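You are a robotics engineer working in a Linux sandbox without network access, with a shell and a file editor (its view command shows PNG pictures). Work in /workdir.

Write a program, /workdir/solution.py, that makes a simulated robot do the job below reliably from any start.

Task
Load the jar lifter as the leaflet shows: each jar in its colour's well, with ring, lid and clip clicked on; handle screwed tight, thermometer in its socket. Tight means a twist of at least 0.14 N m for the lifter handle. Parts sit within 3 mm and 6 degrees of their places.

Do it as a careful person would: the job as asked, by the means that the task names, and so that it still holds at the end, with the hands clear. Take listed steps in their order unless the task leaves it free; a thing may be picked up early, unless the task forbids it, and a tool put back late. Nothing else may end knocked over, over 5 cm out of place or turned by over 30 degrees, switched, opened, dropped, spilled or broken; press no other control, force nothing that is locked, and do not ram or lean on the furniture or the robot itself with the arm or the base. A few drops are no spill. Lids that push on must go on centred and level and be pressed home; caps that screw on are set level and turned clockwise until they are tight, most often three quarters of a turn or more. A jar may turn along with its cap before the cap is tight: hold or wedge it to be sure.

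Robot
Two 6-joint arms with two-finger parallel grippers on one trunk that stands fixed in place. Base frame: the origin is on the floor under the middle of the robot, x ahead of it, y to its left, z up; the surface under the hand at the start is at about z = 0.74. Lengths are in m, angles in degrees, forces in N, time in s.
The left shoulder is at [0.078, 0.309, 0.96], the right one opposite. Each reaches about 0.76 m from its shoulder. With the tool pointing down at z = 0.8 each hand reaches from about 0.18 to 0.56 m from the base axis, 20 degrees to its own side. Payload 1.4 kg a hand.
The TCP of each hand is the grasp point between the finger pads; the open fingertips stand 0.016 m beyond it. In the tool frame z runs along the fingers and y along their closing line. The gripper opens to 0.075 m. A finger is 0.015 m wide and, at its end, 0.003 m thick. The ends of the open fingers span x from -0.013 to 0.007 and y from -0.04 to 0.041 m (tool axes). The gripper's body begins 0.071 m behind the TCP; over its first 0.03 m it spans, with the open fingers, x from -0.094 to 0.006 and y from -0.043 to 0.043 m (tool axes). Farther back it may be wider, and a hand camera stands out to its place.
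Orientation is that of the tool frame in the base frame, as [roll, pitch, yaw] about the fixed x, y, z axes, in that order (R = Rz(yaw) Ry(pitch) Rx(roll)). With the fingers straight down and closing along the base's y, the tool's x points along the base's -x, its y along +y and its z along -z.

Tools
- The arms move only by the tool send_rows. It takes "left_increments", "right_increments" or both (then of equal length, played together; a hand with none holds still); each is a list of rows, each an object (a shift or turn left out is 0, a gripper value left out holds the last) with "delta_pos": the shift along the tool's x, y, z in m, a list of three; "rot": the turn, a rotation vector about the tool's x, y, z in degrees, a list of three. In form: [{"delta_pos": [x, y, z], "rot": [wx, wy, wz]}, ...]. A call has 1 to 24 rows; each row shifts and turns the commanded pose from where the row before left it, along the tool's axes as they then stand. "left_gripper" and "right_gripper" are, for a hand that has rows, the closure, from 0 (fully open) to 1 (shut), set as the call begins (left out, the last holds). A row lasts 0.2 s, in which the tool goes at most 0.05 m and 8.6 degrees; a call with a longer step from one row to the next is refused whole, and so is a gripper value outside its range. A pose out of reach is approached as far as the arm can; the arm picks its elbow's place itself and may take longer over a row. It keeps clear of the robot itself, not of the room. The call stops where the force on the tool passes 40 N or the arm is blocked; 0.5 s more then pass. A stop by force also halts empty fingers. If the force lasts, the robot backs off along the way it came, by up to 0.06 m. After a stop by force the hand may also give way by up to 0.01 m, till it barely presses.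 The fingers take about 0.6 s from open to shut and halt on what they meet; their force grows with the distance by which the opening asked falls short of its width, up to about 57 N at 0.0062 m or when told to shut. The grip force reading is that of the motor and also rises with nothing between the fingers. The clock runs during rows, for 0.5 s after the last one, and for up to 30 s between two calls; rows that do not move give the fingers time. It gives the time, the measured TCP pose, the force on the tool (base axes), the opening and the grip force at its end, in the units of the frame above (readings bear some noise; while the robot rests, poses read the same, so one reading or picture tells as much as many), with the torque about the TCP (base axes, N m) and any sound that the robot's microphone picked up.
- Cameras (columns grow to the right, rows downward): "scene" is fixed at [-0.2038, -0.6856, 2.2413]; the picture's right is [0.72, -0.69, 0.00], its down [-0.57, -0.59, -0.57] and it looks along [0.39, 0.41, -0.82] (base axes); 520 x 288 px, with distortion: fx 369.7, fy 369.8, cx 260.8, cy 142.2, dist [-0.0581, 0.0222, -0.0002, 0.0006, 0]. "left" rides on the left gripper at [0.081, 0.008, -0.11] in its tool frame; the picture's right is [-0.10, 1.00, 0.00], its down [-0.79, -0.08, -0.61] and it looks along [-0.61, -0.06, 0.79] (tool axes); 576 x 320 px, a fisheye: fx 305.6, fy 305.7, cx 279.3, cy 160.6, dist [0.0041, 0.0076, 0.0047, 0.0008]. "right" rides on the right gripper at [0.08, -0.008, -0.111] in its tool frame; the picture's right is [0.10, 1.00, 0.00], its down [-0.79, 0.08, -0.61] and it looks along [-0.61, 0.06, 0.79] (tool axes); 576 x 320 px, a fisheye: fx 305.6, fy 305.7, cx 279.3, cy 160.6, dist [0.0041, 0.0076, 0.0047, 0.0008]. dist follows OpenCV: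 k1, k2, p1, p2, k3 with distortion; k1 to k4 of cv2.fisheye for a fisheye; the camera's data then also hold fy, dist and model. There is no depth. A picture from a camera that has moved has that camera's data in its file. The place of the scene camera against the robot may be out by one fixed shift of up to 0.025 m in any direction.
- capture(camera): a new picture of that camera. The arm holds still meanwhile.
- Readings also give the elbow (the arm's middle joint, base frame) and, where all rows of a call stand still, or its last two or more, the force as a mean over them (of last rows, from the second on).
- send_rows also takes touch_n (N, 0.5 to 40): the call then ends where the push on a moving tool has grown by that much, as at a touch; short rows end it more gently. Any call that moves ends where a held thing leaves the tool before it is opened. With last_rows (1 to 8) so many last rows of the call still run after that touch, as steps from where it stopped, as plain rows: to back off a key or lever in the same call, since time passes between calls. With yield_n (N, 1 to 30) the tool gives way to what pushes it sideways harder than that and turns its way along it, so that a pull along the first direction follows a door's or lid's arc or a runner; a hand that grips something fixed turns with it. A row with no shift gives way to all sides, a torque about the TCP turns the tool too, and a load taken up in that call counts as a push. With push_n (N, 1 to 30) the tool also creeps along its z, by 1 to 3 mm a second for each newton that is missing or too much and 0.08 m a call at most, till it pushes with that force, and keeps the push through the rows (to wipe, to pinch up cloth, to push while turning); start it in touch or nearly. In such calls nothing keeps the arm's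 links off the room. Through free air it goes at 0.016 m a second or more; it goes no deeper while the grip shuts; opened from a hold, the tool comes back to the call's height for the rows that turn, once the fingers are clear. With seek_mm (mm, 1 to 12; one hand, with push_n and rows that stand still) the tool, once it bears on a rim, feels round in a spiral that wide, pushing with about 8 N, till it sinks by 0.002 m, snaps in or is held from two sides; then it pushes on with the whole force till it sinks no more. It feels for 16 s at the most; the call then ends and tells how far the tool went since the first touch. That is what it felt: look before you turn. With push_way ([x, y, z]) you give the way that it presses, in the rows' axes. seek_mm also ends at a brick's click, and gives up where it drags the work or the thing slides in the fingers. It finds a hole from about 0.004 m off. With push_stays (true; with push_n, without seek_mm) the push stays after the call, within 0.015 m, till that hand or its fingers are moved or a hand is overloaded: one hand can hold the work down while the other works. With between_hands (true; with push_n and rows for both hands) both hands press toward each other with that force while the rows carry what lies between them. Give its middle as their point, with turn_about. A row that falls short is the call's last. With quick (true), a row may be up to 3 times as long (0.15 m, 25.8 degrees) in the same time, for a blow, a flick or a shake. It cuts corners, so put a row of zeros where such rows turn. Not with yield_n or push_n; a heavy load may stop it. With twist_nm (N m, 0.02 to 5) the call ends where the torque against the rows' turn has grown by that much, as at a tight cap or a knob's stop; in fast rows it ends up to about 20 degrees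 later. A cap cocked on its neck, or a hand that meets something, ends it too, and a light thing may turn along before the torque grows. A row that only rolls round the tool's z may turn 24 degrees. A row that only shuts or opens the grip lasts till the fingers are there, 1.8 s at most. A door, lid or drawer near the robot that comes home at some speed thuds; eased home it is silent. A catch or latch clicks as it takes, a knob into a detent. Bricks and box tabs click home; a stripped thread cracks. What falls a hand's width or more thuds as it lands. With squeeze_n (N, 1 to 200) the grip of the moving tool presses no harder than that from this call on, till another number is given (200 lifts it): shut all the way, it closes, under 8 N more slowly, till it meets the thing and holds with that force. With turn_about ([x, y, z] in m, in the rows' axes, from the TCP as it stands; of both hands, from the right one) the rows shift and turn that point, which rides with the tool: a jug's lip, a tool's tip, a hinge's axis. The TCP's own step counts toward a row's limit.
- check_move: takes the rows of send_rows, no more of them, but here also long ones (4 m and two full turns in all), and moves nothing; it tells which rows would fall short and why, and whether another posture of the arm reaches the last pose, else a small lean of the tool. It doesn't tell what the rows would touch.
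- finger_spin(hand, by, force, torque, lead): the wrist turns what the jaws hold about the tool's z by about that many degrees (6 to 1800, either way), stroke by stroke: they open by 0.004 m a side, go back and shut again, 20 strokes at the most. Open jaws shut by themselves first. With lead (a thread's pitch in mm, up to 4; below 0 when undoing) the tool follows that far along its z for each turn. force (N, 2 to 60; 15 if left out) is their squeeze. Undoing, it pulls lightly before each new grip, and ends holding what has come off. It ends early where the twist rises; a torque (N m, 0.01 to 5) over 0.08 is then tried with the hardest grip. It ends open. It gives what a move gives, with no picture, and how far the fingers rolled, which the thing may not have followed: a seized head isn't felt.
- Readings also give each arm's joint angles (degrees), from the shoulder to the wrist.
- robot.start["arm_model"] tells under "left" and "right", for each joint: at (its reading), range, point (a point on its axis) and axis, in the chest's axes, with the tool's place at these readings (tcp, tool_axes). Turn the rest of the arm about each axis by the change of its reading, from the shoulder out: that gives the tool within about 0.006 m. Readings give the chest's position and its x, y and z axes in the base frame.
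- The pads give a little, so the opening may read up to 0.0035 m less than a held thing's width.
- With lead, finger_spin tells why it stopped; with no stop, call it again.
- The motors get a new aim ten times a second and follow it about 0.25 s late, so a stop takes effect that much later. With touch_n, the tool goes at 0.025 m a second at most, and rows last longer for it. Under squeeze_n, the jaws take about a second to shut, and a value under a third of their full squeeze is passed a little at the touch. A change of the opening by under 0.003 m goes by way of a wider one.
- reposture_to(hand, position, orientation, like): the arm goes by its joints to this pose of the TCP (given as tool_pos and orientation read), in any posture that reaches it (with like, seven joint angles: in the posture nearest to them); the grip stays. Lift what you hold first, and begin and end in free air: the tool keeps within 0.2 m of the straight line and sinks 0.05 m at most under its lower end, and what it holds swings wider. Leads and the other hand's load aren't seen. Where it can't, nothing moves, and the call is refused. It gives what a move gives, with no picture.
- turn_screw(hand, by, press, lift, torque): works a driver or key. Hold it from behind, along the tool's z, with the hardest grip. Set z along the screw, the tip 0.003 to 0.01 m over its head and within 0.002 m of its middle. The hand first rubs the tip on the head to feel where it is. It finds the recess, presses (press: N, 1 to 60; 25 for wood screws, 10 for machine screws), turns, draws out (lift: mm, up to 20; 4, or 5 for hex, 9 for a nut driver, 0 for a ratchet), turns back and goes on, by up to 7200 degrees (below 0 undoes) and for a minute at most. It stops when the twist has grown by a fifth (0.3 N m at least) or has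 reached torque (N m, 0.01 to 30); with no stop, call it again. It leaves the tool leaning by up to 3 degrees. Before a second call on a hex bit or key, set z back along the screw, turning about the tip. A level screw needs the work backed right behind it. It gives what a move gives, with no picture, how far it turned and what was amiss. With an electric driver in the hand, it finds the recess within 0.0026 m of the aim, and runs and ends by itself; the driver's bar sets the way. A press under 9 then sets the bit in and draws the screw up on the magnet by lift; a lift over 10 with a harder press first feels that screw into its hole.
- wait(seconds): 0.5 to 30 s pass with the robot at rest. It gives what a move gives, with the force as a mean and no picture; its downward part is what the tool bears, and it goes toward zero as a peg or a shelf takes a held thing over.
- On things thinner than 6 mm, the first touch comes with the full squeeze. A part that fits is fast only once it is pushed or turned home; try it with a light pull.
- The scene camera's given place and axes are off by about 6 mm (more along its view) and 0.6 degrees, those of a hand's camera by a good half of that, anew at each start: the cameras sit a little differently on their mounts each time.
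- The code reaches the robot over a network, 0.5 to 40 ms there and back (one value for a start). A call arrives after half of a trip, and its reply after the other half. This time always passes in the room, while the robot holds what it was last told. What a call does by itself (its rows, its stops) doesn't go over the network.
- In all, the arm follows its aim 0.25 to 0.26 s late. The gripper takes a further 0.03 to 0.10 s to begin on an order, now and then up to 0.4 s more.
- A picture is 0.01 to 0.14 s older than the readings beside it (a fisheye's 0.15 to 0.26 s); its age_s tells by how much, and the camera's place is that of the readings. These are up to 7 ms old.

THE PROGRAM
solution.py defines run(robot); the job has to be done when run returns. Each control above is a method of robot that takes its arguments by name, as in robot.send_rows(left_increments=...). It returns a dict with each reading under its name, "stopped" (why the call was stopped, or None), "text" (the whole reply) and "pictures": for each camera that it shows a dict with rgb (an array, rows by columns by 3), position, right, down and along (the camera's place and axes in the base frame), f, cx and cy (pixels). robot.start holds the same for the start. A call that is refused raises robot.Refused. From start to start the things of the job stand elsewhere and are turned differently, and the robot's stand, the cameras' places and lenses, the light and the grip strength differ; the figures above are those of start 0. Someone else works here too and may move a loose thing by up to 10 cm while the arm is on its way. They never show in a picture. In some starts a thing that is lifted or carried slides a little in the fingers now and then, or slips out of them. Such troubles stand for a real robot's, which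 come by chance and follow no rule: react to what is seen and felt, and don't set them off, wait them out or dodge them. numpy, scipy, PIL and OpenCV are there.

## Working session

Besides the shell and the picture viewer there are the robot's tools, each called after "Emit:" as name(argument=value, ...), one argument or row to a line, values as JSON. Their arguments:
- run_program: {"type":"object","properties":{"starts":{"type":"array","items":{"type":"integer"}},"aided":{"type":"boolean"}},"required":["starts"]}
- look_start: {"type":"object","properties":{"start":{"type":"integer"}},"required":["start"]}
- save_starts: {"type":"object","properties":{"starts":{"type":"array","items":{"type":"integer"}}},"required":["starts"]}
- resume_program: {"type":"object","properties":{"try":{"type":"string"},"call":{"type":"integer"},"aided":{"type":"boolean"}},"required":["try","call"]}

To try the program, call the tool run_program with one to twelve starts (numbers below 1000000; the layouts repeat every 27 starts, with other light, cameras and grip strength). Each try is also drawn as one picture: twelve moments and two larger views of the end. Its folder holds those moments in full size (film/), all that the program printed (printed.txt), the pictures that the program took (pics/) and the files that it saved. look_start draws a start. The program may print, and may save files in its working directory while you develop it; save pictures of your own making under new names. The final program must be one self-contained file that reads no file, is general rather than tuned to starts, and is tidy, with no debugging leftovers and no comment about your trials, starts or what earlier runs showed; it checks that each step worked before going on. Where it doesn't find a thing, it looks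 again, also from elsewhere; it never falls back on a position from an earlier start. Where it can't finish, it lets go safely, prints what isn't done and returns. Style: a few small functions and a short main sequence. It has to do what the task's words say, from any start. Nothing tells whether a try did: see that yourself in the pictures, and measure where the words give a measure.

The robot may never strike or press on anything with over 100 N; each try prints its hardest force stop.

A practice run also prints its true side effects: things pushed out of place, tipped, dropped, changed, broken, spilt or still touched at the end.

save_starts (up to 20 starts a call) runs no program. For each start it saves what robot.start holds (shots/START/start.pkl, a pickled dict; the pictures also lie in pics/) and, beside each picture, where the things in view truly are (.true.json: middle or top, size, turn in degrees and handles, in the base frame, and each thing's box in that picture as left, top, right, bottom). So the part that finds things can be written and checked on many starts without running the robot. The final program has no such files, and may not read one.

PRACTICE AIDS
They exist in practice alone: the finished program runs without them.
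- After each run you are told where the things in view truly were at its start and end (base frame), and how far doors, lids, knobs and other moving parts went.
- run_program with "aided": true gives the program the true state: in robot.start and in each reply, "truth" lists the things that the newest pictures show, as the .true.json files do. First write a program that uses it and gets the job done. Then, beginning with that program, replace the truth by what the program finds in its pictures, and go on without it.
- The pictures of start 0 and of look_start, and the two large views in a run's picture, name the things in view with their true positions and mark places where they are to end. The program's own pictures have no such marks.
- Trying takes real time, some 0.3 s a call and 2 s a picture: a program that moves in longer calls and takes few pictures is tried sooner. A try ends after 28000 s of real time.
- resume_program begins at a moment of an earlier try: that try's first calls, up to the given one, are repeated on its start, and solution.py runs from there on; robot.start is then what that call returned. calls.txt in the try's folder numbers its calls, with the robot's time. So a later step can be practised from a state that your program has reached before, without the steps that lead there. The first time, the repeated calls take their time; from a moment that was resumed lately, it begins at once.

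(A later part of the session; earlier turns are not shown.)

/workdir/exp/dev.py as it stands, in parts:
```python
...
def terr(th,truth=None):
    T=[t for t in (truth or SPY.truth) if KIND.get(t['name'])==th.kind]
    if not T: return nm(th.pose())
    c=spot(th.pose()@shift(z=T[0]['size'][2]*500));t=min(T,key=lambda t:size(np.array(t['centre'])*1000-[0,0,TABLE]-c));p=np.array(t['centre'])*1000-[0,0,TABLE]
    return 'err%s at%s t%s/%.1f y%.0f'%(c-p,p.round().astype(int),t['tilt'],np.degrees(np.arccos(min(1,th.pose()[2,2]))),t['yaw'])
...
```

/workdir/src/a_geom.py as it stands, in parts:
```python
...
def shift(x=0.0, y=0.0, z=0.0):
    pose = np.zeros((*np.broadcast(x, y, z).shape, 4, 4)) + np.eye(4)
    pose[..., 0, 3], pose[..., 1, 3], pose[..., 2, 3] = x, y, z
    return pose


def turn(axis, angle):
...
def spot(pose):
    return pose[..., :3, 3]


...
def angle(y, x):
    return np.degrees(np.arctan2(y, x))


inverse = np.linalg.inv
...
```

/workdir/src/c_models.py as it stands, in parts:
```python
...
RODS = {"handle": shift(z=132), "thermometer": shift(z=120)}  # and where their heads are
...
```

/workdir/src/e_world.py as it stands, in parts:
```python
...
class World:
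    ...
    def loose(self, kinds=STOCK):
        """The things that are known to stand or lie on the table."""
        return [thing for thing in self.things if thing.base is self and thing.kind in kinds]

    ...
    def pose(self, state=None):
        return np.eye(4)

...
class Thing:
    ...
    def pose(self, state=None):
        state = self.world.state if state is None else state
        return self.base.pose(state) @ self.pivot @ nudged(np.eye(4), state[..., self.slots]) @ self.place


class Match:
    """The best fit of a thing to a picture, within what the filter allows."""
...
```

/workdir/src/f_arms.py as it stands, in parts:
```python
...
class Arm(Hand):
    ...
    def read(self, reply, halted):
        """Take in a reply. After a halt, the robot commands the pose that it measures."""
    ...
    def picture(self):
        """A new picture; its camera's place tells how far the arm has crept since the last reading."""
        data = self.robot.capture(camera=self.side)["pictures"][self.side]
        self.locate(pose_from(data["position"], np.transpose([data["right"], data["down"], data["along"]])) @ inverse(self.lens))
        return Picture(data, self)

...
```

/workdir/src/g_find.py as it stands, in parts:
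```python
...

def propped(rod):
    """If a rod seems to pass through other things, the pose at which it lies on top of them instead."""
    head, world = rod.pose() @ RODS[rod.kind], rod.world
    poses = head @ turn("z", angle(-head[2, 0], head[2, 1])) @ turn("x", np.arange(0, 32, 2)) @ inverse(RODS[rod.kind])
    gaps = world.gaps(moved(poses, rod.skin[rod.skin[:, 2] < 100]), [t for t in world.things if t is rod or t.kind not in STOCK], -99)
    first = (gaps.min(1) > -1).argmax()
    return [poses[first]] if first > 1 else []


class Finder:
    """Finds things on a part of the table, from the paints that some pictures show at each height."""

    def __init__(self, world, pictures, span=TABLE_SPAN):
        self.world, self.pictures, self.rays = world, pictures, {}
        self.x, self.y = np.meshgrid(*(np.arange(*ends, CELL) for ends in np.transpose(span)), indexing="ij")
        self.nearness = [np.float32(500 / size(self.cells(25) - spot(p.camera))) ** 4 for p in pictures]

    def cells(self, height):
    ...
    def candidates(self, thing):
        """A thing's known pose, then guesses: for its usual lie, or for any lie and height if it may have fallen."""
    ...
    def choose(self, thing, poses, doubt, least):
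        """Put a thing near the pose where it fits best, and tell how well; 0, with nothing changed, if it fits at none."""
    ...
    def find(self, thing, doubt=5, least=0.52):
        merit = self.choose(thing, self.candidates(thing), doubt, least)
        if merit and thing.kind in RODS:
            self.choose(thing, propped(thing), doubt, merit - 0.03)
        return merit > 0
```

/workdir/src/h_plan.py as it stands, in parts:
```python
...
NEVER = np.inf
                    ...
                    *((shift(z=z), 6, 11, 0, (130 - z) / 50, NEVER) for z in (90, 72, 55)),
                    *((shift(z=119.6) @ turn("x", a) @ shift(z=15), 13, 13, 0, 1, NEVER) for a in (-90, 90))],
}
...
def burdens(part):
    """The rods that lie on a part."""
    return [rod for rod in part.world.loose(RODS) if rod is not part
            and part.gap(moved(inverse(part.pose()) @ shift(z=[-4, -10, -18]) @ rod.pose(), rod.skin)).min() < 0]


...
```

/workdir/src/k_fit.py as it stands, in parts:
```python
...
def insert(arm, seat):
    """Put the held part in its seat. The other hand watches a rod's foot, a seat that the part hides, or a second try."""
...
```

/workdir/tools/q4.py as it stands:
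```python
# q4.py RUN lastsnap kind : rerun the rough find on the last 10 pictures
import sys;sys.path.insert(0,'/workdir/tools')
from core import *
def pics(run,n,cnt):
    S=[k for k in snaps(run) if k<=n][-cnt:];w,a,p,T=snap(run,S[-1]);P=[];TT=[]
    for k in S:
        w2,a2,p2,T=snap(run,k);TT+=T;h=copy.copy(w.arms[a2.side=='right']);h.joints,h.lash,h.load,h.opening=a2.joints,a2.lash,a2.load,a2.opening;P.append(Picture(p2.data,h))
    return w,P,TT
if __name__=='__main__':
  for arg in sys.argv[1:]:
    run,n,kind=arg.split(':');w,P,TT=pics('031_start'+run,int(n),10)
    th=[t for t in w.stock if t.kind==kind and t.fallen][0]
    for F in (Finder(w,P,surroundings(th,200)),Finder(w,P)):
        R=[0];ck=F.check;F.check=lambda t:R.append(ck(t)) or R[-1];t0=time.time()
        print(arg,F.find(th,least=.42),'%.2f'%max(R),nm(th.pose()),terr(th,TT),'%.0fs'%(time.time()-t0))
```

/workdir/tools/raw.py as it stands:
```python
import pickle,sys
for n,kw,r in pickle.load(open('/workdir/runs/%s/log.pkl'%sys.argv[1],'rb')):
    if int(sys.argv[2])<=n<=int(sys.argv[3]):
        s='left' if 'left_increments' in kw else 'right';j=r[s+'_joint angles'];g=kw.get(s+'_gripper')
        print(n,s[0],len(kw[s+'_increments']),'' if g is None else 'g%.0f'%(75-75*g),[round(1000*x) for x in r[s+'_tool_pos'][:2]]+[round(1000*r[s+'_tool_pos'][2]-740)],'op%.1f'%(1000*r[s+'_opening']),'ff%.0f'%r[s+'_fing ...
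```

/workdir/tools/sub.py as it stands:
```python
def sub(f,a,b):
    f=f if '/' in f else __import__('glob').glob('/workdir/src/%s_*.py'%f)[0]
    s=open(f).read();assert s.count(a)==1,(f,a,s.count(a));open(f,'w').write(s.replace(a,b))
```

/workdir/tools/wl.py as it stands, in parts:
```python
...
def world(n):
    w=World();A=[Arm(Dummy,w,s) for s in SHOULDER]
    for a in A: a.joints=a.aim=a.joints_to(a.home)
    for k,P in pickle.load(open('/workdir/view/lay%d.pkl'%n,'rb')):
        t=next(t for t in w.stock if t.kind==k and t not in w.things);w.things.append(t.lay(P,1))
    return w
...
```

```bash
cd /workdir; cat > tools/q6.py <<'E'
import sys;sys.path.insert(0,'/workdir/tools')
from q4 import *
for arg in sys.argv[1:]:
    run,n,kind=arg.split(':');w,P,TT=pics(run.replace('_','_start'),int(n),10)
    F=Finder(w,P)
    for t in w.stock:
        if t.base is w and t.kind!=kind and (t not in w.things): F.find(t)
    th=[t for t in w.stock if t.kind==kind][0];F.choose(th,F.candidates(th),5,.52)
    head=th.pose()@RODS[kind];poses=head@turn("z", angle(-head[2, 0], head[2, 1])) @ turn("x", np.arange(0, 25, 6)) @ inverse(RODS[kind])
    b=w.state,w.cov,dict(vars(th))
    for p in poses:
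        M=[];ini=Match.__init__
        def i2(s,*a): ini(s,*a);M.append('%.2f/%.1f@%s'%(s.merit,s.seen,spot(s.picture.camera).round().astype(int)))
        Match.__init__=i2
        r=F.choose(th,[p],5,.1);Match.__init__=ini;print(arg,'%.2f'%r,terr(th,TT),*M);w.state,w.cov,th.__dict__=b[0],b[1],dict(b[2])
E
(python3 tools/q6.py 035_178:64:thermometer 035_178:167:thermometer > /tmp/a 2>&1 &  python3 tools/q6.py 030_97:64:thermometer >/tmp/b 2>&1; wait); cat /tmp/a /tmp/b | cut -c1-190
```

```text
035_178:64:thermometer 0.62 err[ -5.0 -10.1 -12.1] at[ 528 -324   25] t95/83.1 y-4 0.69/0.9@[ 377 -270  321] 0.63/0.8@[ 327 -409  356] 0.53/0.8@[ 187 -173  377]
035_178:64:thermometer 0.63 err[-7.0 -8.3 -9.3] at[ 528 -324   25] t95/85.8 y-4 0.68/0.9@[ 377 -270  321] 0.65/0.9@[ 327 -409  356] 0.54/0.8@[ 187 -173  377]
035_178:64:thermometer 0.67 err[-12.0  -5.1   0.5] at[ 528 -324   25] t95/95.3 y-4 0.72/1.0@[ 377 -270  321] 0.69/1.0@[ 327 -409  356] 0.59/1.0@[ 187 -173  377]
035_178:64:thermometer 0.69 err[-12.8  -5.0   1.7] at[ 528 -324   25] t95/96.0 y-4 0.73/1.0@[ 377 -270  321] 0.73/1.0@[ 327 -409  356] 0.60/1.0@[ 187 -173  377]
035_178:64:thermometer 0.69 err[-13.2  -5.0   2.3] at[ 528 -324   25] t95/96.2 y-4 0.73/1.0@[ 377 -270  321] 0.71/1.0@[ 327 -409  356] 0.62/1.0@[ 187 -173  377]
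035_178:167:thermometer 0.64 err[ -5.8  -8.4 -10.9] at[ 528 -324   25] t95/84.4 y-4 0.69/0.8@[ 373 -255  318] 0.61/0.9@[ 329 -419  351] 0.64/0.7@[309 -94 327]
035_178:167:thermometer 0.69 err[-11.0  -4.6   0.8] at[ 528 -324   25] t95/95.9 y-4 0.75/0.8@[ 373 -255  318] 0.68/1.0@[ 329 -419  351] 0.68/0.9@[309 -94 327]
035_178:167:thermometer 0.69 err[-11.3  -4.5   1.1] at[ 528 -324   25] t95/95.9 y-4 0.72/0.9@[ 373 -255  318] 0.68/1.0@[ 329 -419  351] 0.68/0.9@[309 -94 327]
035_178:167:thermometer 0.69 err[-11.6  -4.5   1.5] at[ 528 -324   25] t95/96.0 y-4 0.75/0.9@[ 373 -255  318] 0.65/1.0@[ 329 -419  351] 0.70/0.9@[309 -94 327]
035_178:167:thermometer 0.70 err[-11.8  -4.6   1.9] at[ 528 -324   25] t95/96.1 y-4 0.76/0.9@[ 373 -255  318] 0.67/1.0@[ 329 -419  351] 0.70/0.9@[309 -94 327]
030_97:64:thermometer 0.63 err[ -3.8  -9.5 -12.7] at[ 528 -324   25] t95/82.5 y-4 0.64/0.9@[ 378 -270  316] 0.66/0.8@[ 325 -412  351] 0.62/0.8@[ 188 -176  371]
030_97:64:thermometer 0.61 err[ -4.1  -8.8 -12.0] at[ 528 -324   25] t95/83.2 y-4 0.59/0.9@[ 378 -270  316] 0.67/0.9@[ 325 -412  351] 0.61/0.8@[ 188 -176  371]
030_97:64:thermometer 0.66 err[-10.8  -4.4   0.1] at[ 528 -324   25] t95/95.0 y-4 0.66/1.0@[ 378 -270  316] 0.69/1.0@[ 325 -412  351] 0.63/1.0@[ 188 -176  371]
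030_97:64:thermometer 0.65 err[-11.7  -4.4   1.4] at[ 528 -324   25] t95/95.9 y-4 0.65/1.0@[ 378 -270  316] 0.67/1.0@[ 325 -412  351] 0.64/1.0@[ 188 -176  371]
030_97:64:thermometer 0.65 err[-12.2  -4.5   1.9] at[ 528 -324   25] t95/96.1 y-4 0.65/1.0@[ 378 -270  316] 0.67/1.0@[ 325 -412  351] 0.64/1.0@[ 188 -176  371]
```

```bash
cd /workdir; python3 - <<'E'
import re
exec(open('/workdir/tools/sub.py').read())
s=open('src/g_find.py').read()
s=s[:s.index('def propped')]+s[s.index('class Finder'):]
open('src/g_find.py','w').write(s)
sub('g','''        merit = self.choose(thing, self.candidates(thing), doubt, least)
        if merit and thing.kind in RODS:
            self.choose(thing, propped(thing), doubt, merit - 0.03)
''','''        """Put a thing where it is; a rod that crosses another thing may have its tip higher than it seems at first."""
        merit = self.choose(thing, self.candidates(thing), doubt, least)
        if merit and thing.kind in RODS and any(thing in burdens(other) for other in self.world.loose()):
            head = thing.pose() @ RODS[thing.kind]
            propped = head @ turn("z", angle(-head[2, 0], head[2, 1])) @ turn("x", 14) @ inverse(RODS[thing.kind])
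            self.choose(thing, [propped], doubt, merit - 0.01)
''')
E
(python3 tools/q5.py 035_178:64:thermometer 035_178:167:thermometer 030_97:64:thermometer 031_107:63:thermometer 035_176:64:handle > /tmp/a 2>&1 &  python3 tools/q5.py 031_116:220:handle 032_143:128:handle 035_161:64:thermometer 035_161:128:thermometer 035_176:64:thermometer >/tmp/b 2>&1; wait); cat /tmp/a /tmp/b | cut -c1-150; f(){ awk -F'[][]' -v a=$2 -v b=$3 '$2>=a && $2<=b' runs/035_start$1/log.txt | grep -E "$4" | cut -c1-${5:-135}; echo; }; f 175 925 1055 "AIM|RUB|HOME|INSPECT|JOLT.*lid1|SETB|> insert"; f 167 1275 1300 "> |SETB|AIM"; f 177 1515 1535 "thermo|AT"
```

```text
035_178:64:thermometer 0.62 err[ -4.8 -10.2 -12.3] at[ 528 -324   25] t95/82.9 y-4 ['board']
035_178:64:thermometer 0.66 err[-11.8  -5.3   0.2] at[ 528 -324   25] t95/94.8 y-4 ['ring', 'board']
035_178:167:thermometer 0.64 err[ -5.8  -8.4 -10.9] at[ 528 -324   25] t95/84.5 y-4 ['board']
035_178:167:thermometer 0.70 err[-12.5  -4.5   1.1] at[ 528 -324   25] t95/95.8 y-4 ['ring', 'board']
030_97:64:thermometer 0.62 err[ -3.8  -9.4 -12.5] at[ 528 -324   25] t95/82.5 y-4 ['board']
030_97:64:thermometer 0.67 err[-10.3  -4.4  -0.6] at[ 528 -324   25] t95/94.2 y-4 ['ring', 'board']
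031_107:63:thermometer 0.68 err[-4.8  0.5 -0.6] at[ 431 -221   34] t104/104.3 y94 ['ring', 'board']
031_107:63:thermometer 0.00 err[-4.8  0.5 -0.6] at[ 431 -221   34] t104/104.3 y94 ['ring', 'board']
035_176:64:handle 0.63 err[-10.8   5.1  -0.3] at[669   8  18] t92/91.2 y-116 []
031_116:220:handle 0.64 err[ 5.4 -3.6 -3.6] at[637  29  19] t93/89.0 y179 ['lid']
031_116:220:handle 0.00 err[ 5.4 -3.6 -3.6] at[637  29  19] t93/89.0 y179 ['lid']
032_143:128:handle 0.62 err[ 6.1  1.5 -4.2] at[637  29  19] t93/88.3 y179 ['lid']
032_143:128:handle 0.00 err[ 6.1  1.5 -4.2] at[637  29  19] t93/88.3 y179 ['lid']
035_161:64:thermometer 0.63 err[-6.0 -0.2 -2.8] at[ 431 -221   34] t104/101.9 y94 ['ring', 'board']
035_161:64:thermometer 0.72 err[-2.6 -0.6 -0.5] at[ 431 -221   34] t104/105.8 y94 ['ring', 'board']
035_161:128:thermometer 0.67 err[-1.2  1.3  2.2] at[ 431 -221   34] t104/108.2 y94 ['ring', 'board']
035_161:128:thermometer 0.00 err[-1.2  1.3  2.2] at[ 431 -221   34] t104/108.2 y94 ['ring', 'board']
035_176:64:thermometer 0.64 err[-8.0  4.3  0.3] at[ 537 -169   12] t82/82.7 y0 []
[934] > insert L [lid/apri]
[952] AIM [0.5 -1.3 11.9 0.4 0.2 70.1] calls 7
[955] RUB 1 [0.4 0.8 5.4 0.8 -0.1 78.1]
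[965] AIM [1.0 -1.0 11.3 0.6 0.4 79.3] calls 6
[968] RUB 0.60 [4.0 -1.5 8.0 -0.2 -0.1 77.8]
[982] AIM [0.6 -0.9 11.9 0.6 0.2 80.5] calls 10
[985] RUB 1.40 [2.2 0.7 7.3 0.3 -0.1 77.8]
[986] SETBACK insert the lid won't go into its seat
[990] > insert L [lid/apri]
[1005] JOLT m0.68 R lid1 T m0.76 c0.81 s0.89 z0.8 [-0.0 -2.3 2.3 -0.2 0.1] err[-20.0 -2.3 1.0] at[317 -64 111] t1/0.7 y-81
[1016] AIM [0.6 -0.3 9.7 0.1 0.3 72.3] calls 7
[1022] HOME T [-1.3 1.0 -2.6 0.4 0.0 77.6] Fz [3.6 6.1 9.6 13.1] 

[1277] > insert R [thermometer/lift]
[1278] SETBACK insert the right arm finds no free way
[1284] > insert R [thermometer/lift]
[1289] > observe L [251.8 46.1 42.0] (lifter thermometer)

[1515] SEATED [clip/plum] [-0.0 0.0 0.0 0.0 0.0 -0.0]
[1515] > fill [thermometer/lift]
[1515] > pick thermometer <R w13 lean7 c1.2> 0
[1519]  see R thermometer T m0.70 c0.93 s1.00 z1.3 [0.2 0.6 -0.8 0.2 0.2] err[-11.0 3.7 -0.2] at[651 7 12] t82/82.2 y-138
[1521]  see R thermometer T m0.58 c0.72 s0.90 z0.7 [0.1 -0.1 0.2 -0.1 -0.1] err[-10.9 3.6 -0.1] at[651 7 12] t82/82.4 y-138
[1526]  see R thermometer T m0.62 c0.69 s0.87 z1.5 [0.2 0.4 -0.1 0.0 0.0] err[-10.9 4.0 -0.3] at[651 7 12] t82/82.3 y-138
[1529]  see R thermometer T m0.63 c0.78 s0.86 z1.0 [0.4 0.2 -0.2 0.1 0.0] err[-10.6 4.2 -0.4] at[651 7 12] t82/82.2 y-138
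[1531]  see R thermometer T m0.59 c0.67 s0.86 z0.4 [0.1 0.1 -0.1 0.0 0.0] err[-10.5 4.3 -0.5] at[651 7 12] t82/82.2 y-138
[1531] AT [0.2 0.3 0.1 -0.1 -0.4 1.2] q [29 66 -35 -77 16 3] cant7 droop [0.0 0.5 -9.7 -0.2 -0.1 0.3]
[1533] SETBACK pick the thermometer slipped out
```

```bash
cd /workdir; python3 tools/raw.py 035_start177 1530 1533 | cut -c1-120; grep -h "^\[1533\]" runs/035_start177/log.txt | cut -c1-150; grep -E "pick thermometer <. w13" runs/03[3-5]_start*/log.txt | cut -c6-90; grep -h -E "left the tool|slipped out" runs/03[0235]_start*/log.txt | grep SETB | awk '{print $3}' | sort | uniq -c; grep -c -E "SETB.*(left the tool|slipped out)" runs/03[0235]_start*/log.txt | grep -v ':0' | cut -c6-17,26- | tr '\n' ' '
```

```text
1530 r 3  [600, 44, 54] op23.0 ff0 F [-1, -1, 0] T [1, 0, 3] [28.7, 66.2, 55.4, 12.5, 74.4, -3.3] 
1532 r 7 g0 [601, 45, 54] op12.8 ff55 F [1, 1, 1] T [0, 5, 0] [28.7, 66.2, 55.3, 12.5, 74.4, -3.3] 
1533 r 12  [600, 43, 90] op0.0 ff42 F [-1, 0, -1] T [-1, -2, 0] [28.6, 63.5, 51.9, 19.5, 74.3, -3.3] 
[1533]  !! stopped in row 12 (right hand): the held thing left the tool; the commanded pose is now th []
[1533] SETBACK pick the thermometer slipped out
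033_start132/log.txt:[1019] > pick thermometer <R w13 lean0 c1.1> 0
033_start133/log.txt:[1084] > pick thermometer <R w13 lean28 c1.6> 0
033_start137/log.txt:[1028] > pick thermometer <R w13 lean21 c1.2> 0
034_start132/log.txt:[240] > pick thermometer <R w13 lean-7 c1.1> 0
034_start133/log.txt:[245] > pick thermometer <R w13 lean35 c1.5> 0
035_start160/log.txt:[1129] > pick thermometer <R w13 lean35 c1.4> 0
035_start177/log.txt:[1515] > pick thermometer <R w13 lean7 c1.2> 0
035_start177/log.txt:[1592] > pick thermometer <R w13 lean49 c2.0> 0
      9 insert
      8 pick
030_start104:2 030_start88/2 030_start92/2 030_start94/1 030_start96/1 032_start141:1 032_start144:1 033_start132:1 035_start160:2 035_start177:4 
```

```bash
cd /workdir; cat src/a_geom.py src/b_shapes.py; sed -n 1,19p src/c_models.py; cat src/d_vision.py
```

```text
"""Load the jar lifter: handle, jars, rings, lids, clips, thermometer.

Lengths are in mm and angles in degrees; z is measured from the table top. A pose is a 4 x 4
matrix, and most functions take stacks of them. One Kalman filter holds the errors of both arms and
the poses of all things; each picture updates it by matching the things' edges.
"""
import collections
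import copy
import functools
import itertools

import cv2
import numpy as np
from scipy.optimize import differential_evolution
from scipy.spatial import ConvexHull
from scipy.spatial.transform import Rotation

# ---------------------------------------------------------------------------------------- poses


def shift(x=0.0, y=0.0, z=0.0):
    pose = np.zeros((*np.broadcast(x, y, z).shape, 4, 4)) + np.eye(4)
    pose[..., 0, 3], pose[..., 1, 3], pose[..., 2, 3] = x, y, z
    return pose


def turn(axis, angle):
    i, j = {"x": (1, 2), "y": (2, 0), "z": (0, 1)}[axis]
    pose = shift(np.zeros(np.shape(angle)))
    pose[..., i, i] = pose[..., j, j] = np.cos(np.radians(angle))
    pose[..., j, i] = np.sin(np.radians(angle))
    pose[..., i, j] = -pose[..., j, i]
    return pose


def nudged(pose, step):
    """The pose shifted by step[:3] and turned about its own origin by the vector step[3:]."""
    step = np.asarray(step, float)
    out = shift(*np.moveaxis(step[..., :3], -1, 0)) @ pose
    out[..., :3, :3] = Rotation.from_rotvec(step[..., 3:], degrees=True).as_matrix() @ pose[..., :3, :3]
    return out


def step_between(start, end):
    spin = Rotation.from_matrix(end[..., :3, :3] @ np.swapaxes(start[..., :3, :3], -1, -2))
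    return np.concatenate([spot(end) - spot(start), spin.as_rotvec(degrees=True)], -1)


def spot(pose):
    return pose[..., :3, 3]


def moved(pose, points):
    return points @ np.swapaxes(pose[..., :3, :3], -1, -2) + pose[..., None, :3, 3]


def size(vectors):
    return np.sqrt(np.einsum("...i,...i", vectors, vectors))


def angle(y, x):
    return np.degrees(np.arctan2(y, x))


inverse = np.linalg.inv
DOWN = turn("y", 180)

# ----------------------------------------------------------------------------------- kinematics

TABLE = 740.0
SHOULDER = {"left": np.array([60.0, 300, 220]), "right": np.array([60.0, -300, 220])}
AXES = "zyyyxz"
LINKS = [shift(20), shift(z=264), shift(245, 0, 60), shift(z=-74), shift(), shift(-44, 0, -166.3) @ DOWN]
LOWEST = np.array([-140, -80, -64, -175, -85, -115])
HIGHEST = np.array([140, 112, 75, -5, 85, 115])


def pose_from(position, axes):
    """A pose from the robot's readings, which are in metres from the floor."""
    pose = shift(*np.multiply(position, 1000) - [0, 0, TABLE])
    pose[:3, :3] = axes
    return pose


def frames(side, joints):
    """The frames of the six joints and, last, of the tool."""
    out = [shift(*SHOULDER[side])]
    for axis, link, joint in zip(AXES, LINKS, np.moveaxis(joints, -1, 0)):
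        out[-1] = out[-1] @ turn(axis, joint)
        out.append(out[-1] @ link)
    return out


def stance_for(side, tool):
    """The arm's heading, its wrist's reach and height, and the tool's spin, tilt and cant."""
    wrist = tool @ inverse(LINKS[5])
    x, y, z = np.moveaxis(spot(wrist) - SHOULDER[side], -1, 0)
    m = turn("z", -angle(y, x)) @ wrist
    pitch = np.arctan2(m[..., 0, 2], m[..., 2, 2])
    return np.stack([angle(y, x), np.hypot(x, y) - 20 + 74 * np.sin(pitch), z + 74 * np.cos(pitch),
                     angle(m[..., 1, 0], m[..., 0, 0]), angle(-m[..., 2, 0], size(m[..., :2, 0])),
                     angle(m[..., 2, 1], m[..., 2, 2])], -1)


def joints_at(stance):
    """Joint angles for a stance; out of reach, the elbow comes out past its limit."""
    heading, out, up, spin, tilt, cant = np.moveaxis(stance, -1, 0)
    upper, fore = 264, np.hypot(245, 60)
    bend = np.arccos(np.clip((out**2 + up**2 - upper**2 - fore**2) / (2 * upper * fore), -1, 1))
    shoulder = angle(out, up) - angle(fore * np.sin(bend), upper + fore * np.cos(bend))
    elbow, m = np.degrees(bend) - angle(245, 60), turn("z", spin) @ turn("y", tilt) @ turn("x", cant)
    return np.stack([heading, shoulder, elbow, angle(m[..., 0, 2], m[..., 2, 2]) - shoulder - elbow,
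                     angle(-m[..., 1, 2], size(m[..., 1, :2])), angle(m[..., 1, 0], m[..., 1, 1])], -1)


def joints_for(side, tool):
    return joints_at(stance_for(side, tool))


def slack(joints):
    """How far the joints are from the nearest limit."""
    return np.minimum(joints - LOWEST, HIGHEST - joints).min(-1)


def limited(joints):
    return np.clip(joints, LOWEST - 1, HIGHEST + 1)


def torques(chain, point, force):
    """Joint torques (N m) from a force (N) at a point."""
    return np.stack([np.sum(f[..., :3, "xyz".index(axis)] * np.cross(point - spot(f), force), -1)
                     for axis, f in zip(AXES, chain)], -1) / 1000


def weight_torques(chain):
    centres = spot(chain[2]), spot(chain[3]), spot(chain[6] @ shift(-41, 0, -120))
    return sum(torques(chain, centre, [0, 0, -weight]) * (np.arange(6) < bearers)
               for centre, weight, bearers in zip(centres, (12, 9, 9), (2, 3, 6)))


# --------------------------------------------------------------------------------------- shapes


def circle(radius, spacing):
    a = np.linspace(0, 2 * np.pi, max(8, int(2 * np.pi * radius / spacing)), endpoint=False)
    return np.stack([np.cos(a), np.sin(a), 0 * a], 1)


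def between(start, end, spacing):
    count = max(1, round(np.linalg.norm(np.subtract(end, start)) / spacing))
    return np.linspace(start, end, 2 * count + 1)[1::2]


def line(start, end):
    """Rows of point and direction along a straight edge."""
    return [[*point, *(end - start) / size(end - start)] for point in between(start, end, min(2, size(end - start) / 3))]


class Tube:
    """A cylinder along z, with or without a bore."""

    def __init__(self, paint, radius, low, high, bore=0, at=(0, 0)):
        self.paint, self.radius, self.low, self.high, self.bore = paint, radius, low, high, bore
        self.at = np.array([*at, 0.0])
        spacing = 4 + radius / 5
        hoops = [(r, z) for r in between(bore, radius, spacing) for z in (low, high)]
        hoops += [(radius, z) for z in between(low, high, spacing) if high > low]
        self.skin = np.vstack([self.at + circle(r, spacing) * r + [0, 0, z] for r, z in hoops])

    def edges(self, eye):
        """Rows of point and direction along the rims and along the outline seen from eye."""
        out = []
        for r, z in itertools.product({self.radius, self.bore} - {0}, (self.low, self.high)):
            ring = circle(r, 2 + r / 20)
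            out.append(np.hstack([self.at + ring * r + [0, 0, z], np.cross([0, 0, 1], ring)]))
        x, y, _ = eye - self.at
        for a in np.arctan2(y, x) + np.array([-1, 1]) * np.arccos(min(1, self.radius / np.hypot(x, y))):
            foot = self.at[:2] + self.radius * np.array([np.cos(a), np.sin(a)])
            out += [[*foot, z, 0, 0, 1] for z in between(self.low, self.high, 3)]
        return np.vstack(out)

    def passed(self, points, eye):
        """How much of the solid lies between each point and the eye."""
        p, d = points - self.at, eye - points + 1e-9
        enter, leave = np.sort([(self.low - p[:, 2]) / d[:, 2], (self.high - p[:, 2]) / d[:, 2]], 0)
        a, b, c = (np.sum(u[:, :2] * v[:, :2], 1) for u, v in ((d, d), (p, d), (p, p)))
        root = np.sqrt(np.maximum(b * b - a * (c - np.square([[self.radius], [self.bore]])), 0))
        span = np.minimum(leave, (root - b) / a).clip(0, 1) - np.maximum(enter, (-root - b) / a).clip(0, 1)
        return np.subtract(*span.clip(0)) * size(d)

    def gap(self, points):
        out = size(points[..., :2] - self.at[:2]) - self.radius
        over = np.maximum(points[..., 2] - self.high, self.low - points[..., 2])
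        return np.where((out > 0) & (over > 0), np.hypot(out, over), np.maximum(out, over))


class Fruit(Tube):
    """A cylinder that shows a colour but no sharp edges."""

    def edges(self, eye):
        return np.zeros((0, 6))


class Hull:
    """The convex solid around some corners."""

    def __init__(self, paint, corners):
        hull = ConvexHull(corners)
        self.paint, self.planes = paint, np.unique(hull.equations.round(6), axis=0)
        pairs = [(i, j) for i, near in enumerate(hull.neighbors) for j in near
                 if i < j and hull.equations[i, :3] @ hull.equations[j, :3] < 0.95]
        ends = [hull.points[np.intersect1d(*hull.simplices[[i, j]])] for i, j in pairs]
        self.lines = np.vstack([line(a, b) for a, b in ends if size(b - a) > 1])
        inner = [between(middle, (middle + 4 * corner) / 5, 9) for face in hull.points[hull.simplices]
                 for middle in [face.mean(0)] for corner in face]
        self.skin = np.vstack(inner)

    def edges(self, eye):
        return self.lines

    def passed(self, points, eye):
        rate = (eye - points) @ self.planes[:, :3].T + 1e-9
        meet = -(points @ self.planes[:, :3].T + self.planes[:, 3]) / rate
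        span = np.where(rate > 0, meet, 1).min(1).clip(0, 1) - np.where(rate < 0, meet, 0).max(1).clip(0, 1)
        return span.clip(0) * size(eye - points)

    def gap(self, points):
        return np.max([points @ plane[:3] + plane[3] for plane in self.planes], 0)


class Wire:
    """A line to be matched in pictures, with no body."""
    paint = "glass"

    def __init__(self, corners):
        self.skin, self.lines = corners, np.vstack([line(*pair) for pair in zip(corners, corners[1:])])

    def edges(self, eye):
        return self.lines


def box(paint, *spans):
    return Hull(paint, list(itertools.product(*spans)))


def finger(side, opening):
    """Four sections through a finger, from the tip back; the last corner is the front outer one."""
    sections = [(-9, 0, 1.7, 16.1), (-36.6, 1, 6.6, -11.6), (-71.5, 3, 23.8, -52.8), (-92, 3, 23.8, -62)]
    return np.array([[(x, side * (y + 0.523 * opening), z) for x in (back, 4.9) for y in (inner, outer)]
                     for back, inner, outer, z in sections])


@functools.cache
def gripper(opening):
    """The gripper in the tool frame: two pieces for each finger, rack, rail, motor, camera and bracket."""
    fingers = [Hull("black", np.vstack(finger(side, opening)[piece])) for piece in ([0, 1], [1, 2, 3]) for side in (-1, 1)]
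    return fingers + [box("black", (-94, 6), (-24 - opening / 2, 35 - opening / 2), (-76, -62)),
                      box("black", (-84, -2), (-53, 53), (-86, -69)),
                      Tube("black", 30, -200, -86, at=(-44, 0)), Tube("black", 18, -131, -97, at=(84, 0)),
                      box("black", (-20, 84), (-15, 15), (-135, -115))]


def thinned(points, spacing):
    return points[np.unique((points / spacing).round(), axis=0, return_index=True)[1]]


@functools.cache
def probes(opening):
    """Points all over the gripper, closest together at the fingertips."""
    solids = gripper(opening)
    points = np.vstack([s.edges(np.ones(3))[:, :3] for s in solids] + [s.skin for s in solids])
    tips = [finger(side, opening)[0] for side in (-1, 1)]
    return np.vstack([*tips, thinned(points[points[:, 2] > -15], 7), thinned(points[points[:, 2] <= -15], 18)])


WELLS = {"green": (0, 62), "orange": (53.7, -31), "purple": (-53.7, -31)}
JARS = {"gooseberry jar": ("green", "green"), "apricot jar": ("orange", "apricot"), "plum jar": ("purple", "purple")}
SOCKET = (0, -78)
SHAPES = {
    "lifter": [Tube("grey", 98.3, 4, 12), Tube("any", 9, 12, 42, 3.9, SOCKET), Tube("any", 8.5, 12, 25.2),
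               Tube("any", 2.7, 25.2, 35.2), *(Tube(paint, 34.1, 12, 27.7, 29, at) for paint, at in WELLS.items())],
    **{jar: [Tube("glass", 28, 0, 70.6), Tube("any", 18.6, 73, 82.5), Fruit(paint, 18.6, 82.5, 82.5), Fruit(paint, 18, 2, 60)]
       for jar, (_, paint) in JARS.items()},
    "ring": [Tube("red", 28, 0, 4, 22.5)],
    "lid": [Tube("gold", 24, 12.2, 15), Tube("gold", 26.3, 0, 12.2), Tube("glass", 21.6, 0, 0.1)],
    "clip": [box("black", (-10.2, 10.2), (-7.5, 7.5), (26.4, 37.7)), box("steel", (-31.6, 31.6), (-9, 9), (26, 26.4)),
             box("any", (31.2, 31.6), (-9, 9), (0, 26)), box("any", (-31.6, -31.2), (-9, 9), (0, 26))],
    "handle": [Tube("any", 11.9, 142.3, 146), Tube("black", 15.8, 122, 142.3), Tube("steel", 6.8, 0, 122, 3.3)],
    "thermometer": [Tube("steel", 18.9, 113.2, 126), Tube("steel", 3.2, 0, 113.2)],
    "block": [box("brown", (-65, 65), (-35, 35), (0, 38))],
    "board": [box("brown", (-125, 125), (-36, 36), (0, 8)), *(Tube("any", 20.5, 8, 24, 0, (x, 0)) for x in (-86, 0, 86))],
    "shelf": [box("black", (-120, 140), (-460, 460), (90, 165))],
}
RODS = {"handle": shift(z=132), "thermometer": shift(z=120)}  # and where their heads are
# ------------------------------------------------------------------------------------- pictures

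# A tint is log(red / green), log(green / blue) and log(brightness), shifted so that the table reads WOOD.
# Glare pales a paint, so each is a line from a pale to a deep tint, with a width and a range of brightness.
WOOD = np.array([0.3, 0.36, 0])
PAINTS = {
    "green": ((-0.03, 0.2), (-0.25, 1.1), 0.06, (-9, 9)),
    "orange": ((0.3, 0.5), (0.68, 0.95), 0.06, (-9, 9)),
    "purple": ((0.17, -0.07), (0.7, -0.5), 0.07, (-9, 9)),
    "apricot": ((0.21, 0.11), (0.54, 0.52), 0.03, (-0.8, 9)),
    "red": ((0.62, 0.27), (1.1, 0.33), 0.08, (-9, 9)),
    "gold": ((0.1, 0.32), (0.32, 0.8), 0.065, (-9, 9)),
    "brown": ((0.28, 0.24), (0.56, 0.51), 0.024, (-9, 9)),
    "steel": ((0, 0), (0.14, 0.17), 0.04, (-0.2, 9)),
    "black": ((-0.02, -0.02), (0.08, 0.06), 0.04, (-9, -0.25)),
    "grey": ((0, 0), (0.1, 0.12), 0.05, (-9, 9)),
}


def blurred(image, sigma):
    return cv2.GaussianBlur(image, (0, 0), sigma)


def lookup(image, pixels):
    u, v = np.moveaxis((pixels + 0.5).astype(np.int32), -1, 0)
    return image[v.clip(0, image.shape[0] - 1), u.clip(0, image.shape[1] - 1)]


class Picture:
    """A hand camera's picture, with maps of its edges' directions and of its paints."""

    def __init__(self, data, hand):
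        self.data, self.hand, self.camera = data, copy.copy(hand), hand.camera(hand.world.state)
        self.rgb = blurred(data["rgb"].astype(np.float32), 0.6)
        self.inside = np.pad(np.ones(np.subtract(self.rgb.shape[:2], 8), bool), 4)
        self.free = self.inside & ~self.cover(hand.pose(), gripper(round(hand.opening))[:6])
        red, green, blue = np.moveaxis(np.log(self.rgb + 10), -1, 0)
        self.tint = np.dstack([red - green, green - blue, (red + green + blue) / 3])
        dx, dy = (cv2.Sobel(self.tint * np.float32([1.5, 1, 1]), -1, *d) / 8 for d in ((1, 0), (0, 1)))
        strength = np.sum(dx * dx + dy * dy, 2, keepdims=True) + 0.05**2
        self.grain = np.dstack([np.sum(dy * dy - dx * dx, 2), -2 * np.sum(dx * dy, 2)]) / strength
        table = self.pixels(np.mgrid[200:650:15, -550:550:15, :1].reshape(3, -1).T)
        table = lookup(self.tint, table[lookup(self.free, table)])
        hand.table_tints += [np.median(table, 0)] if len(table) > 200 else []
        self.tint += np.float32(WOOD - np.median(hand.table_tints or [(0.25, 0.25, 4.6)], 0))
        self.paints = dict.fromkeys(["glass", "any"], self.free * np.uint8(255))

    def project(self, points):
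        """Pixels of points that are given in the camera's frame."""
        lens, off = self.data, size(points[..., :2]) + 1e-9
        a = np.minimum(np.arctan2(off, points[..., 2]), 1.4)
        scale = a * np.polyval([*lens["dist"][::-1], 1], a * a) / off
        return points[..., :2] * scale[..., None] * [lens["f"], lens["fy"]] + [lens["cx"], lens["cy"]]

    def pixels(self, points):
        return self.project(moved(inverse(self.camera), points))

    def cover(self, pose, solids):
        """The pixels on or next to some solids."""
        cover = np.zeros(self.inside.shape, np.uint8)
        for solid in solids:
            outline = self.pixels(moved(pose, np.vstack([solid.skin, solid.edges(np.ones(3))[:, :3]])))
            cv2.fillConvexPoly(cover, cv2.convexHull(outline.round().astype(np.int32)), 1)
        return cv2.dilate(cover, np.ones((7, 7), np.uint8)) > 0

    def paint(self, name):
        """How well each pixel fits a paint, from 0 to 1."""
        if name not in self.paints:
            pale, deep, width, lights = map(np.float32, PAINTS[name])
            colour, way, light = self.tint[..., :2] - pale, deep - pale, self.tint[..., 2]
            aside = size(colour - (colour @ way / (way @ way)).clip(0, 1)[..., None] * way)
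            miss = (2 * aside / width - 2).clip(0) ** 2 + ((light - light.clip(*lights)) / 0.2) ** 2
            self.paints[name] = np.uint8(255 * np.exp(-miss.clip(0, 20)) * self.free)
        return self.paints[name] / np.float32(255)

    def edges_near(self, pixels, normals, reach):
        """How far along each normal the likeliest edge lies, and whether there is one."""
        steps = np.arange(-reach - 0.75, reach + 0.8, 0.25)
        grid = (pixels[:, None] + normals[:, None] * steps[:, None]).astype(np.float32)
        colours = cv2.remap(self.rgb, grid[..., 0], grid[..., 1], cv2.INTER_CUBIC)
        slope, steps = size(colours[:, 4:] - colours[:, :-4]), steps[3:-3]
        before, here, after = slope[:, :-2], slope[:, 1:-1], slope[:, 2:]
        peaks = here * (here >= np.maximum(before, after)) * np.exp(-(steps / reach) ** 2)
        best = np.arange(len(pixels)), peaks.argmax(1)
        fine = (before - after)[best] / np.minimum((before - 2 * here + after)[best], -1e-6) / 8
        return steps[best[1]] + fine.clip(-0.2, 0.2), peaks[best] > 3
```

```bash
cd /workdir; python3 - <<'E'
exec(open('/workdir/tools/sub.py').read())
sub('h','shift(z=15), 13, 13, 0, 1, NEVER','shift(z=15), 13, 12, 0, 1, NEVER')
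E
cat src/[a-y]_*.py > /tmp/final.py; python3 -m pyflakes /tmp/final.py 2>&1 | head -5; awk 'length>125 {print FILENAME": "FNR": "$0}' src/*.py; grep -n -B3 -A2 '^# ----' /tmp/final.py | awk -F'[-:]' '{print length($0)}' | tr '\n' ' '; grep -n -i -E "start [0-9]|trial|debug|truth|open\(" /tmp/final.py
```

```text
python3.13: No module named pyflakes
src/c_models.py: 7:     **{jar: [Tube("glass", 28, 0, 70.6), Tube("any", 18.6, 73, 82.5), Fruit(paint, 18.6, 82.5, 82.5), Fruit(paint, 18, 2, 60)]
src/e_world.py: 88:             return self.put(self.world, pose, [doubt] * 3 + [70 * doubt / self.extent] * 3, shift(*moved(pose, self.skin).mean(0)))
src/e_world.py: 94:         return self.put(self.world, head @ inverse(RODS[self.kind]), [doubt, doubt, 0.5, doubt / 2, 0.04, yaw], head @ turn("x", -85))
src/e_world.py: 152:             return self.world.unhidden(moved(thing.pose(), points), moved(thing.pose(), eye)[0], things, thing.kind not in RODS)
src/f_arms.py: 43:         legs = [np.linspace(a, b, 1 + int(np.ceil(size((b - a) / [2.5, 20, 20, 6, 4, 4]))))[1:] for a, b in itertools.pairwise(stances)]
src/f_arms.py: 52:         self.body, self.fingers = (Thing(world, kind, gripper(75)).put(self, self.pose(), 0.01) for kind in ("hand", "fingers"))
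src/f_arms.py: 202:         self.locate(pose_from(data["position"], np.transpose([data["right"], data["down"], data["along"]])) @ inverse(self.lens))
src/g_find.py: 65:             yield from itertools.islice(self.guesses(thing, LIES[thing.kind][0], [20, 0] if thing.kind == "ring" else [0]), 19)
src/g_find.py: 70:         views = [(lookup(p.free, p.pixels(skin)).mean() ** 2 * 400 / size(skin - spot(p.camera)).mean(), p) for p in self.pictures]
src/h_plan.py: 34:         self.fitting = np.where(abs(leans) < (99 if kind in RODS else 61), fitting + (leans / 50) ** 2 + (leans < -10), NEVER)
src/h_plan.py: 144:         faults += [size(spot(arm.frames_at(joints)[6] - stage)) - 0.5, 2 - arm.room(joints, 0, [arm.other.body, *skip]).min(1)]
src/h_plan.py: 147:     return remoteness(thing, shoves) + crowding + (abs(tilt) + stretch) / 5 + 10 * np.clip(faults, 0, None).sum(0), tools, shoves
src/h_plan.py: 241:     seat.place = inverse(thing.pose()) @ shift(*middle(thing)) @ turn("z", angle(away[1], away[0])) @ shift(50, 0, 25) @ turn("y", -28)
src/i_look.py: 65:         tools = shift(*spot(lifter.pose()) + [0, 0, 30]) @ turn("z", angle(away[1], away[0]) + yaw) @ turn("y", -tilts) @ DOWN @ shift(z=-distance)
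src/j_skills.py: 95:     costs = {arm: efforts(arm, start, 33, (leans / 50) ** 2, []) + efforts(arm, end, 33, 0, [t for t in lifter.world.things if t.rides_on(lifter)])
39 47 3 99 3 3 2 26 24 3 99 3 16 2 86 4 4 100 4 4 2 103 116 4 100 4 110 2 73 4 4 100 4 4 2 4 4 4 100 4 105 2 62 4 4 101 4 12 2 66 29 5 101 5 115 2 95 125 5 102 5 81 2 87 5 5 101 5 5 2 33 5 5 101 5 74 2 58 5 5 101 5 5 
```

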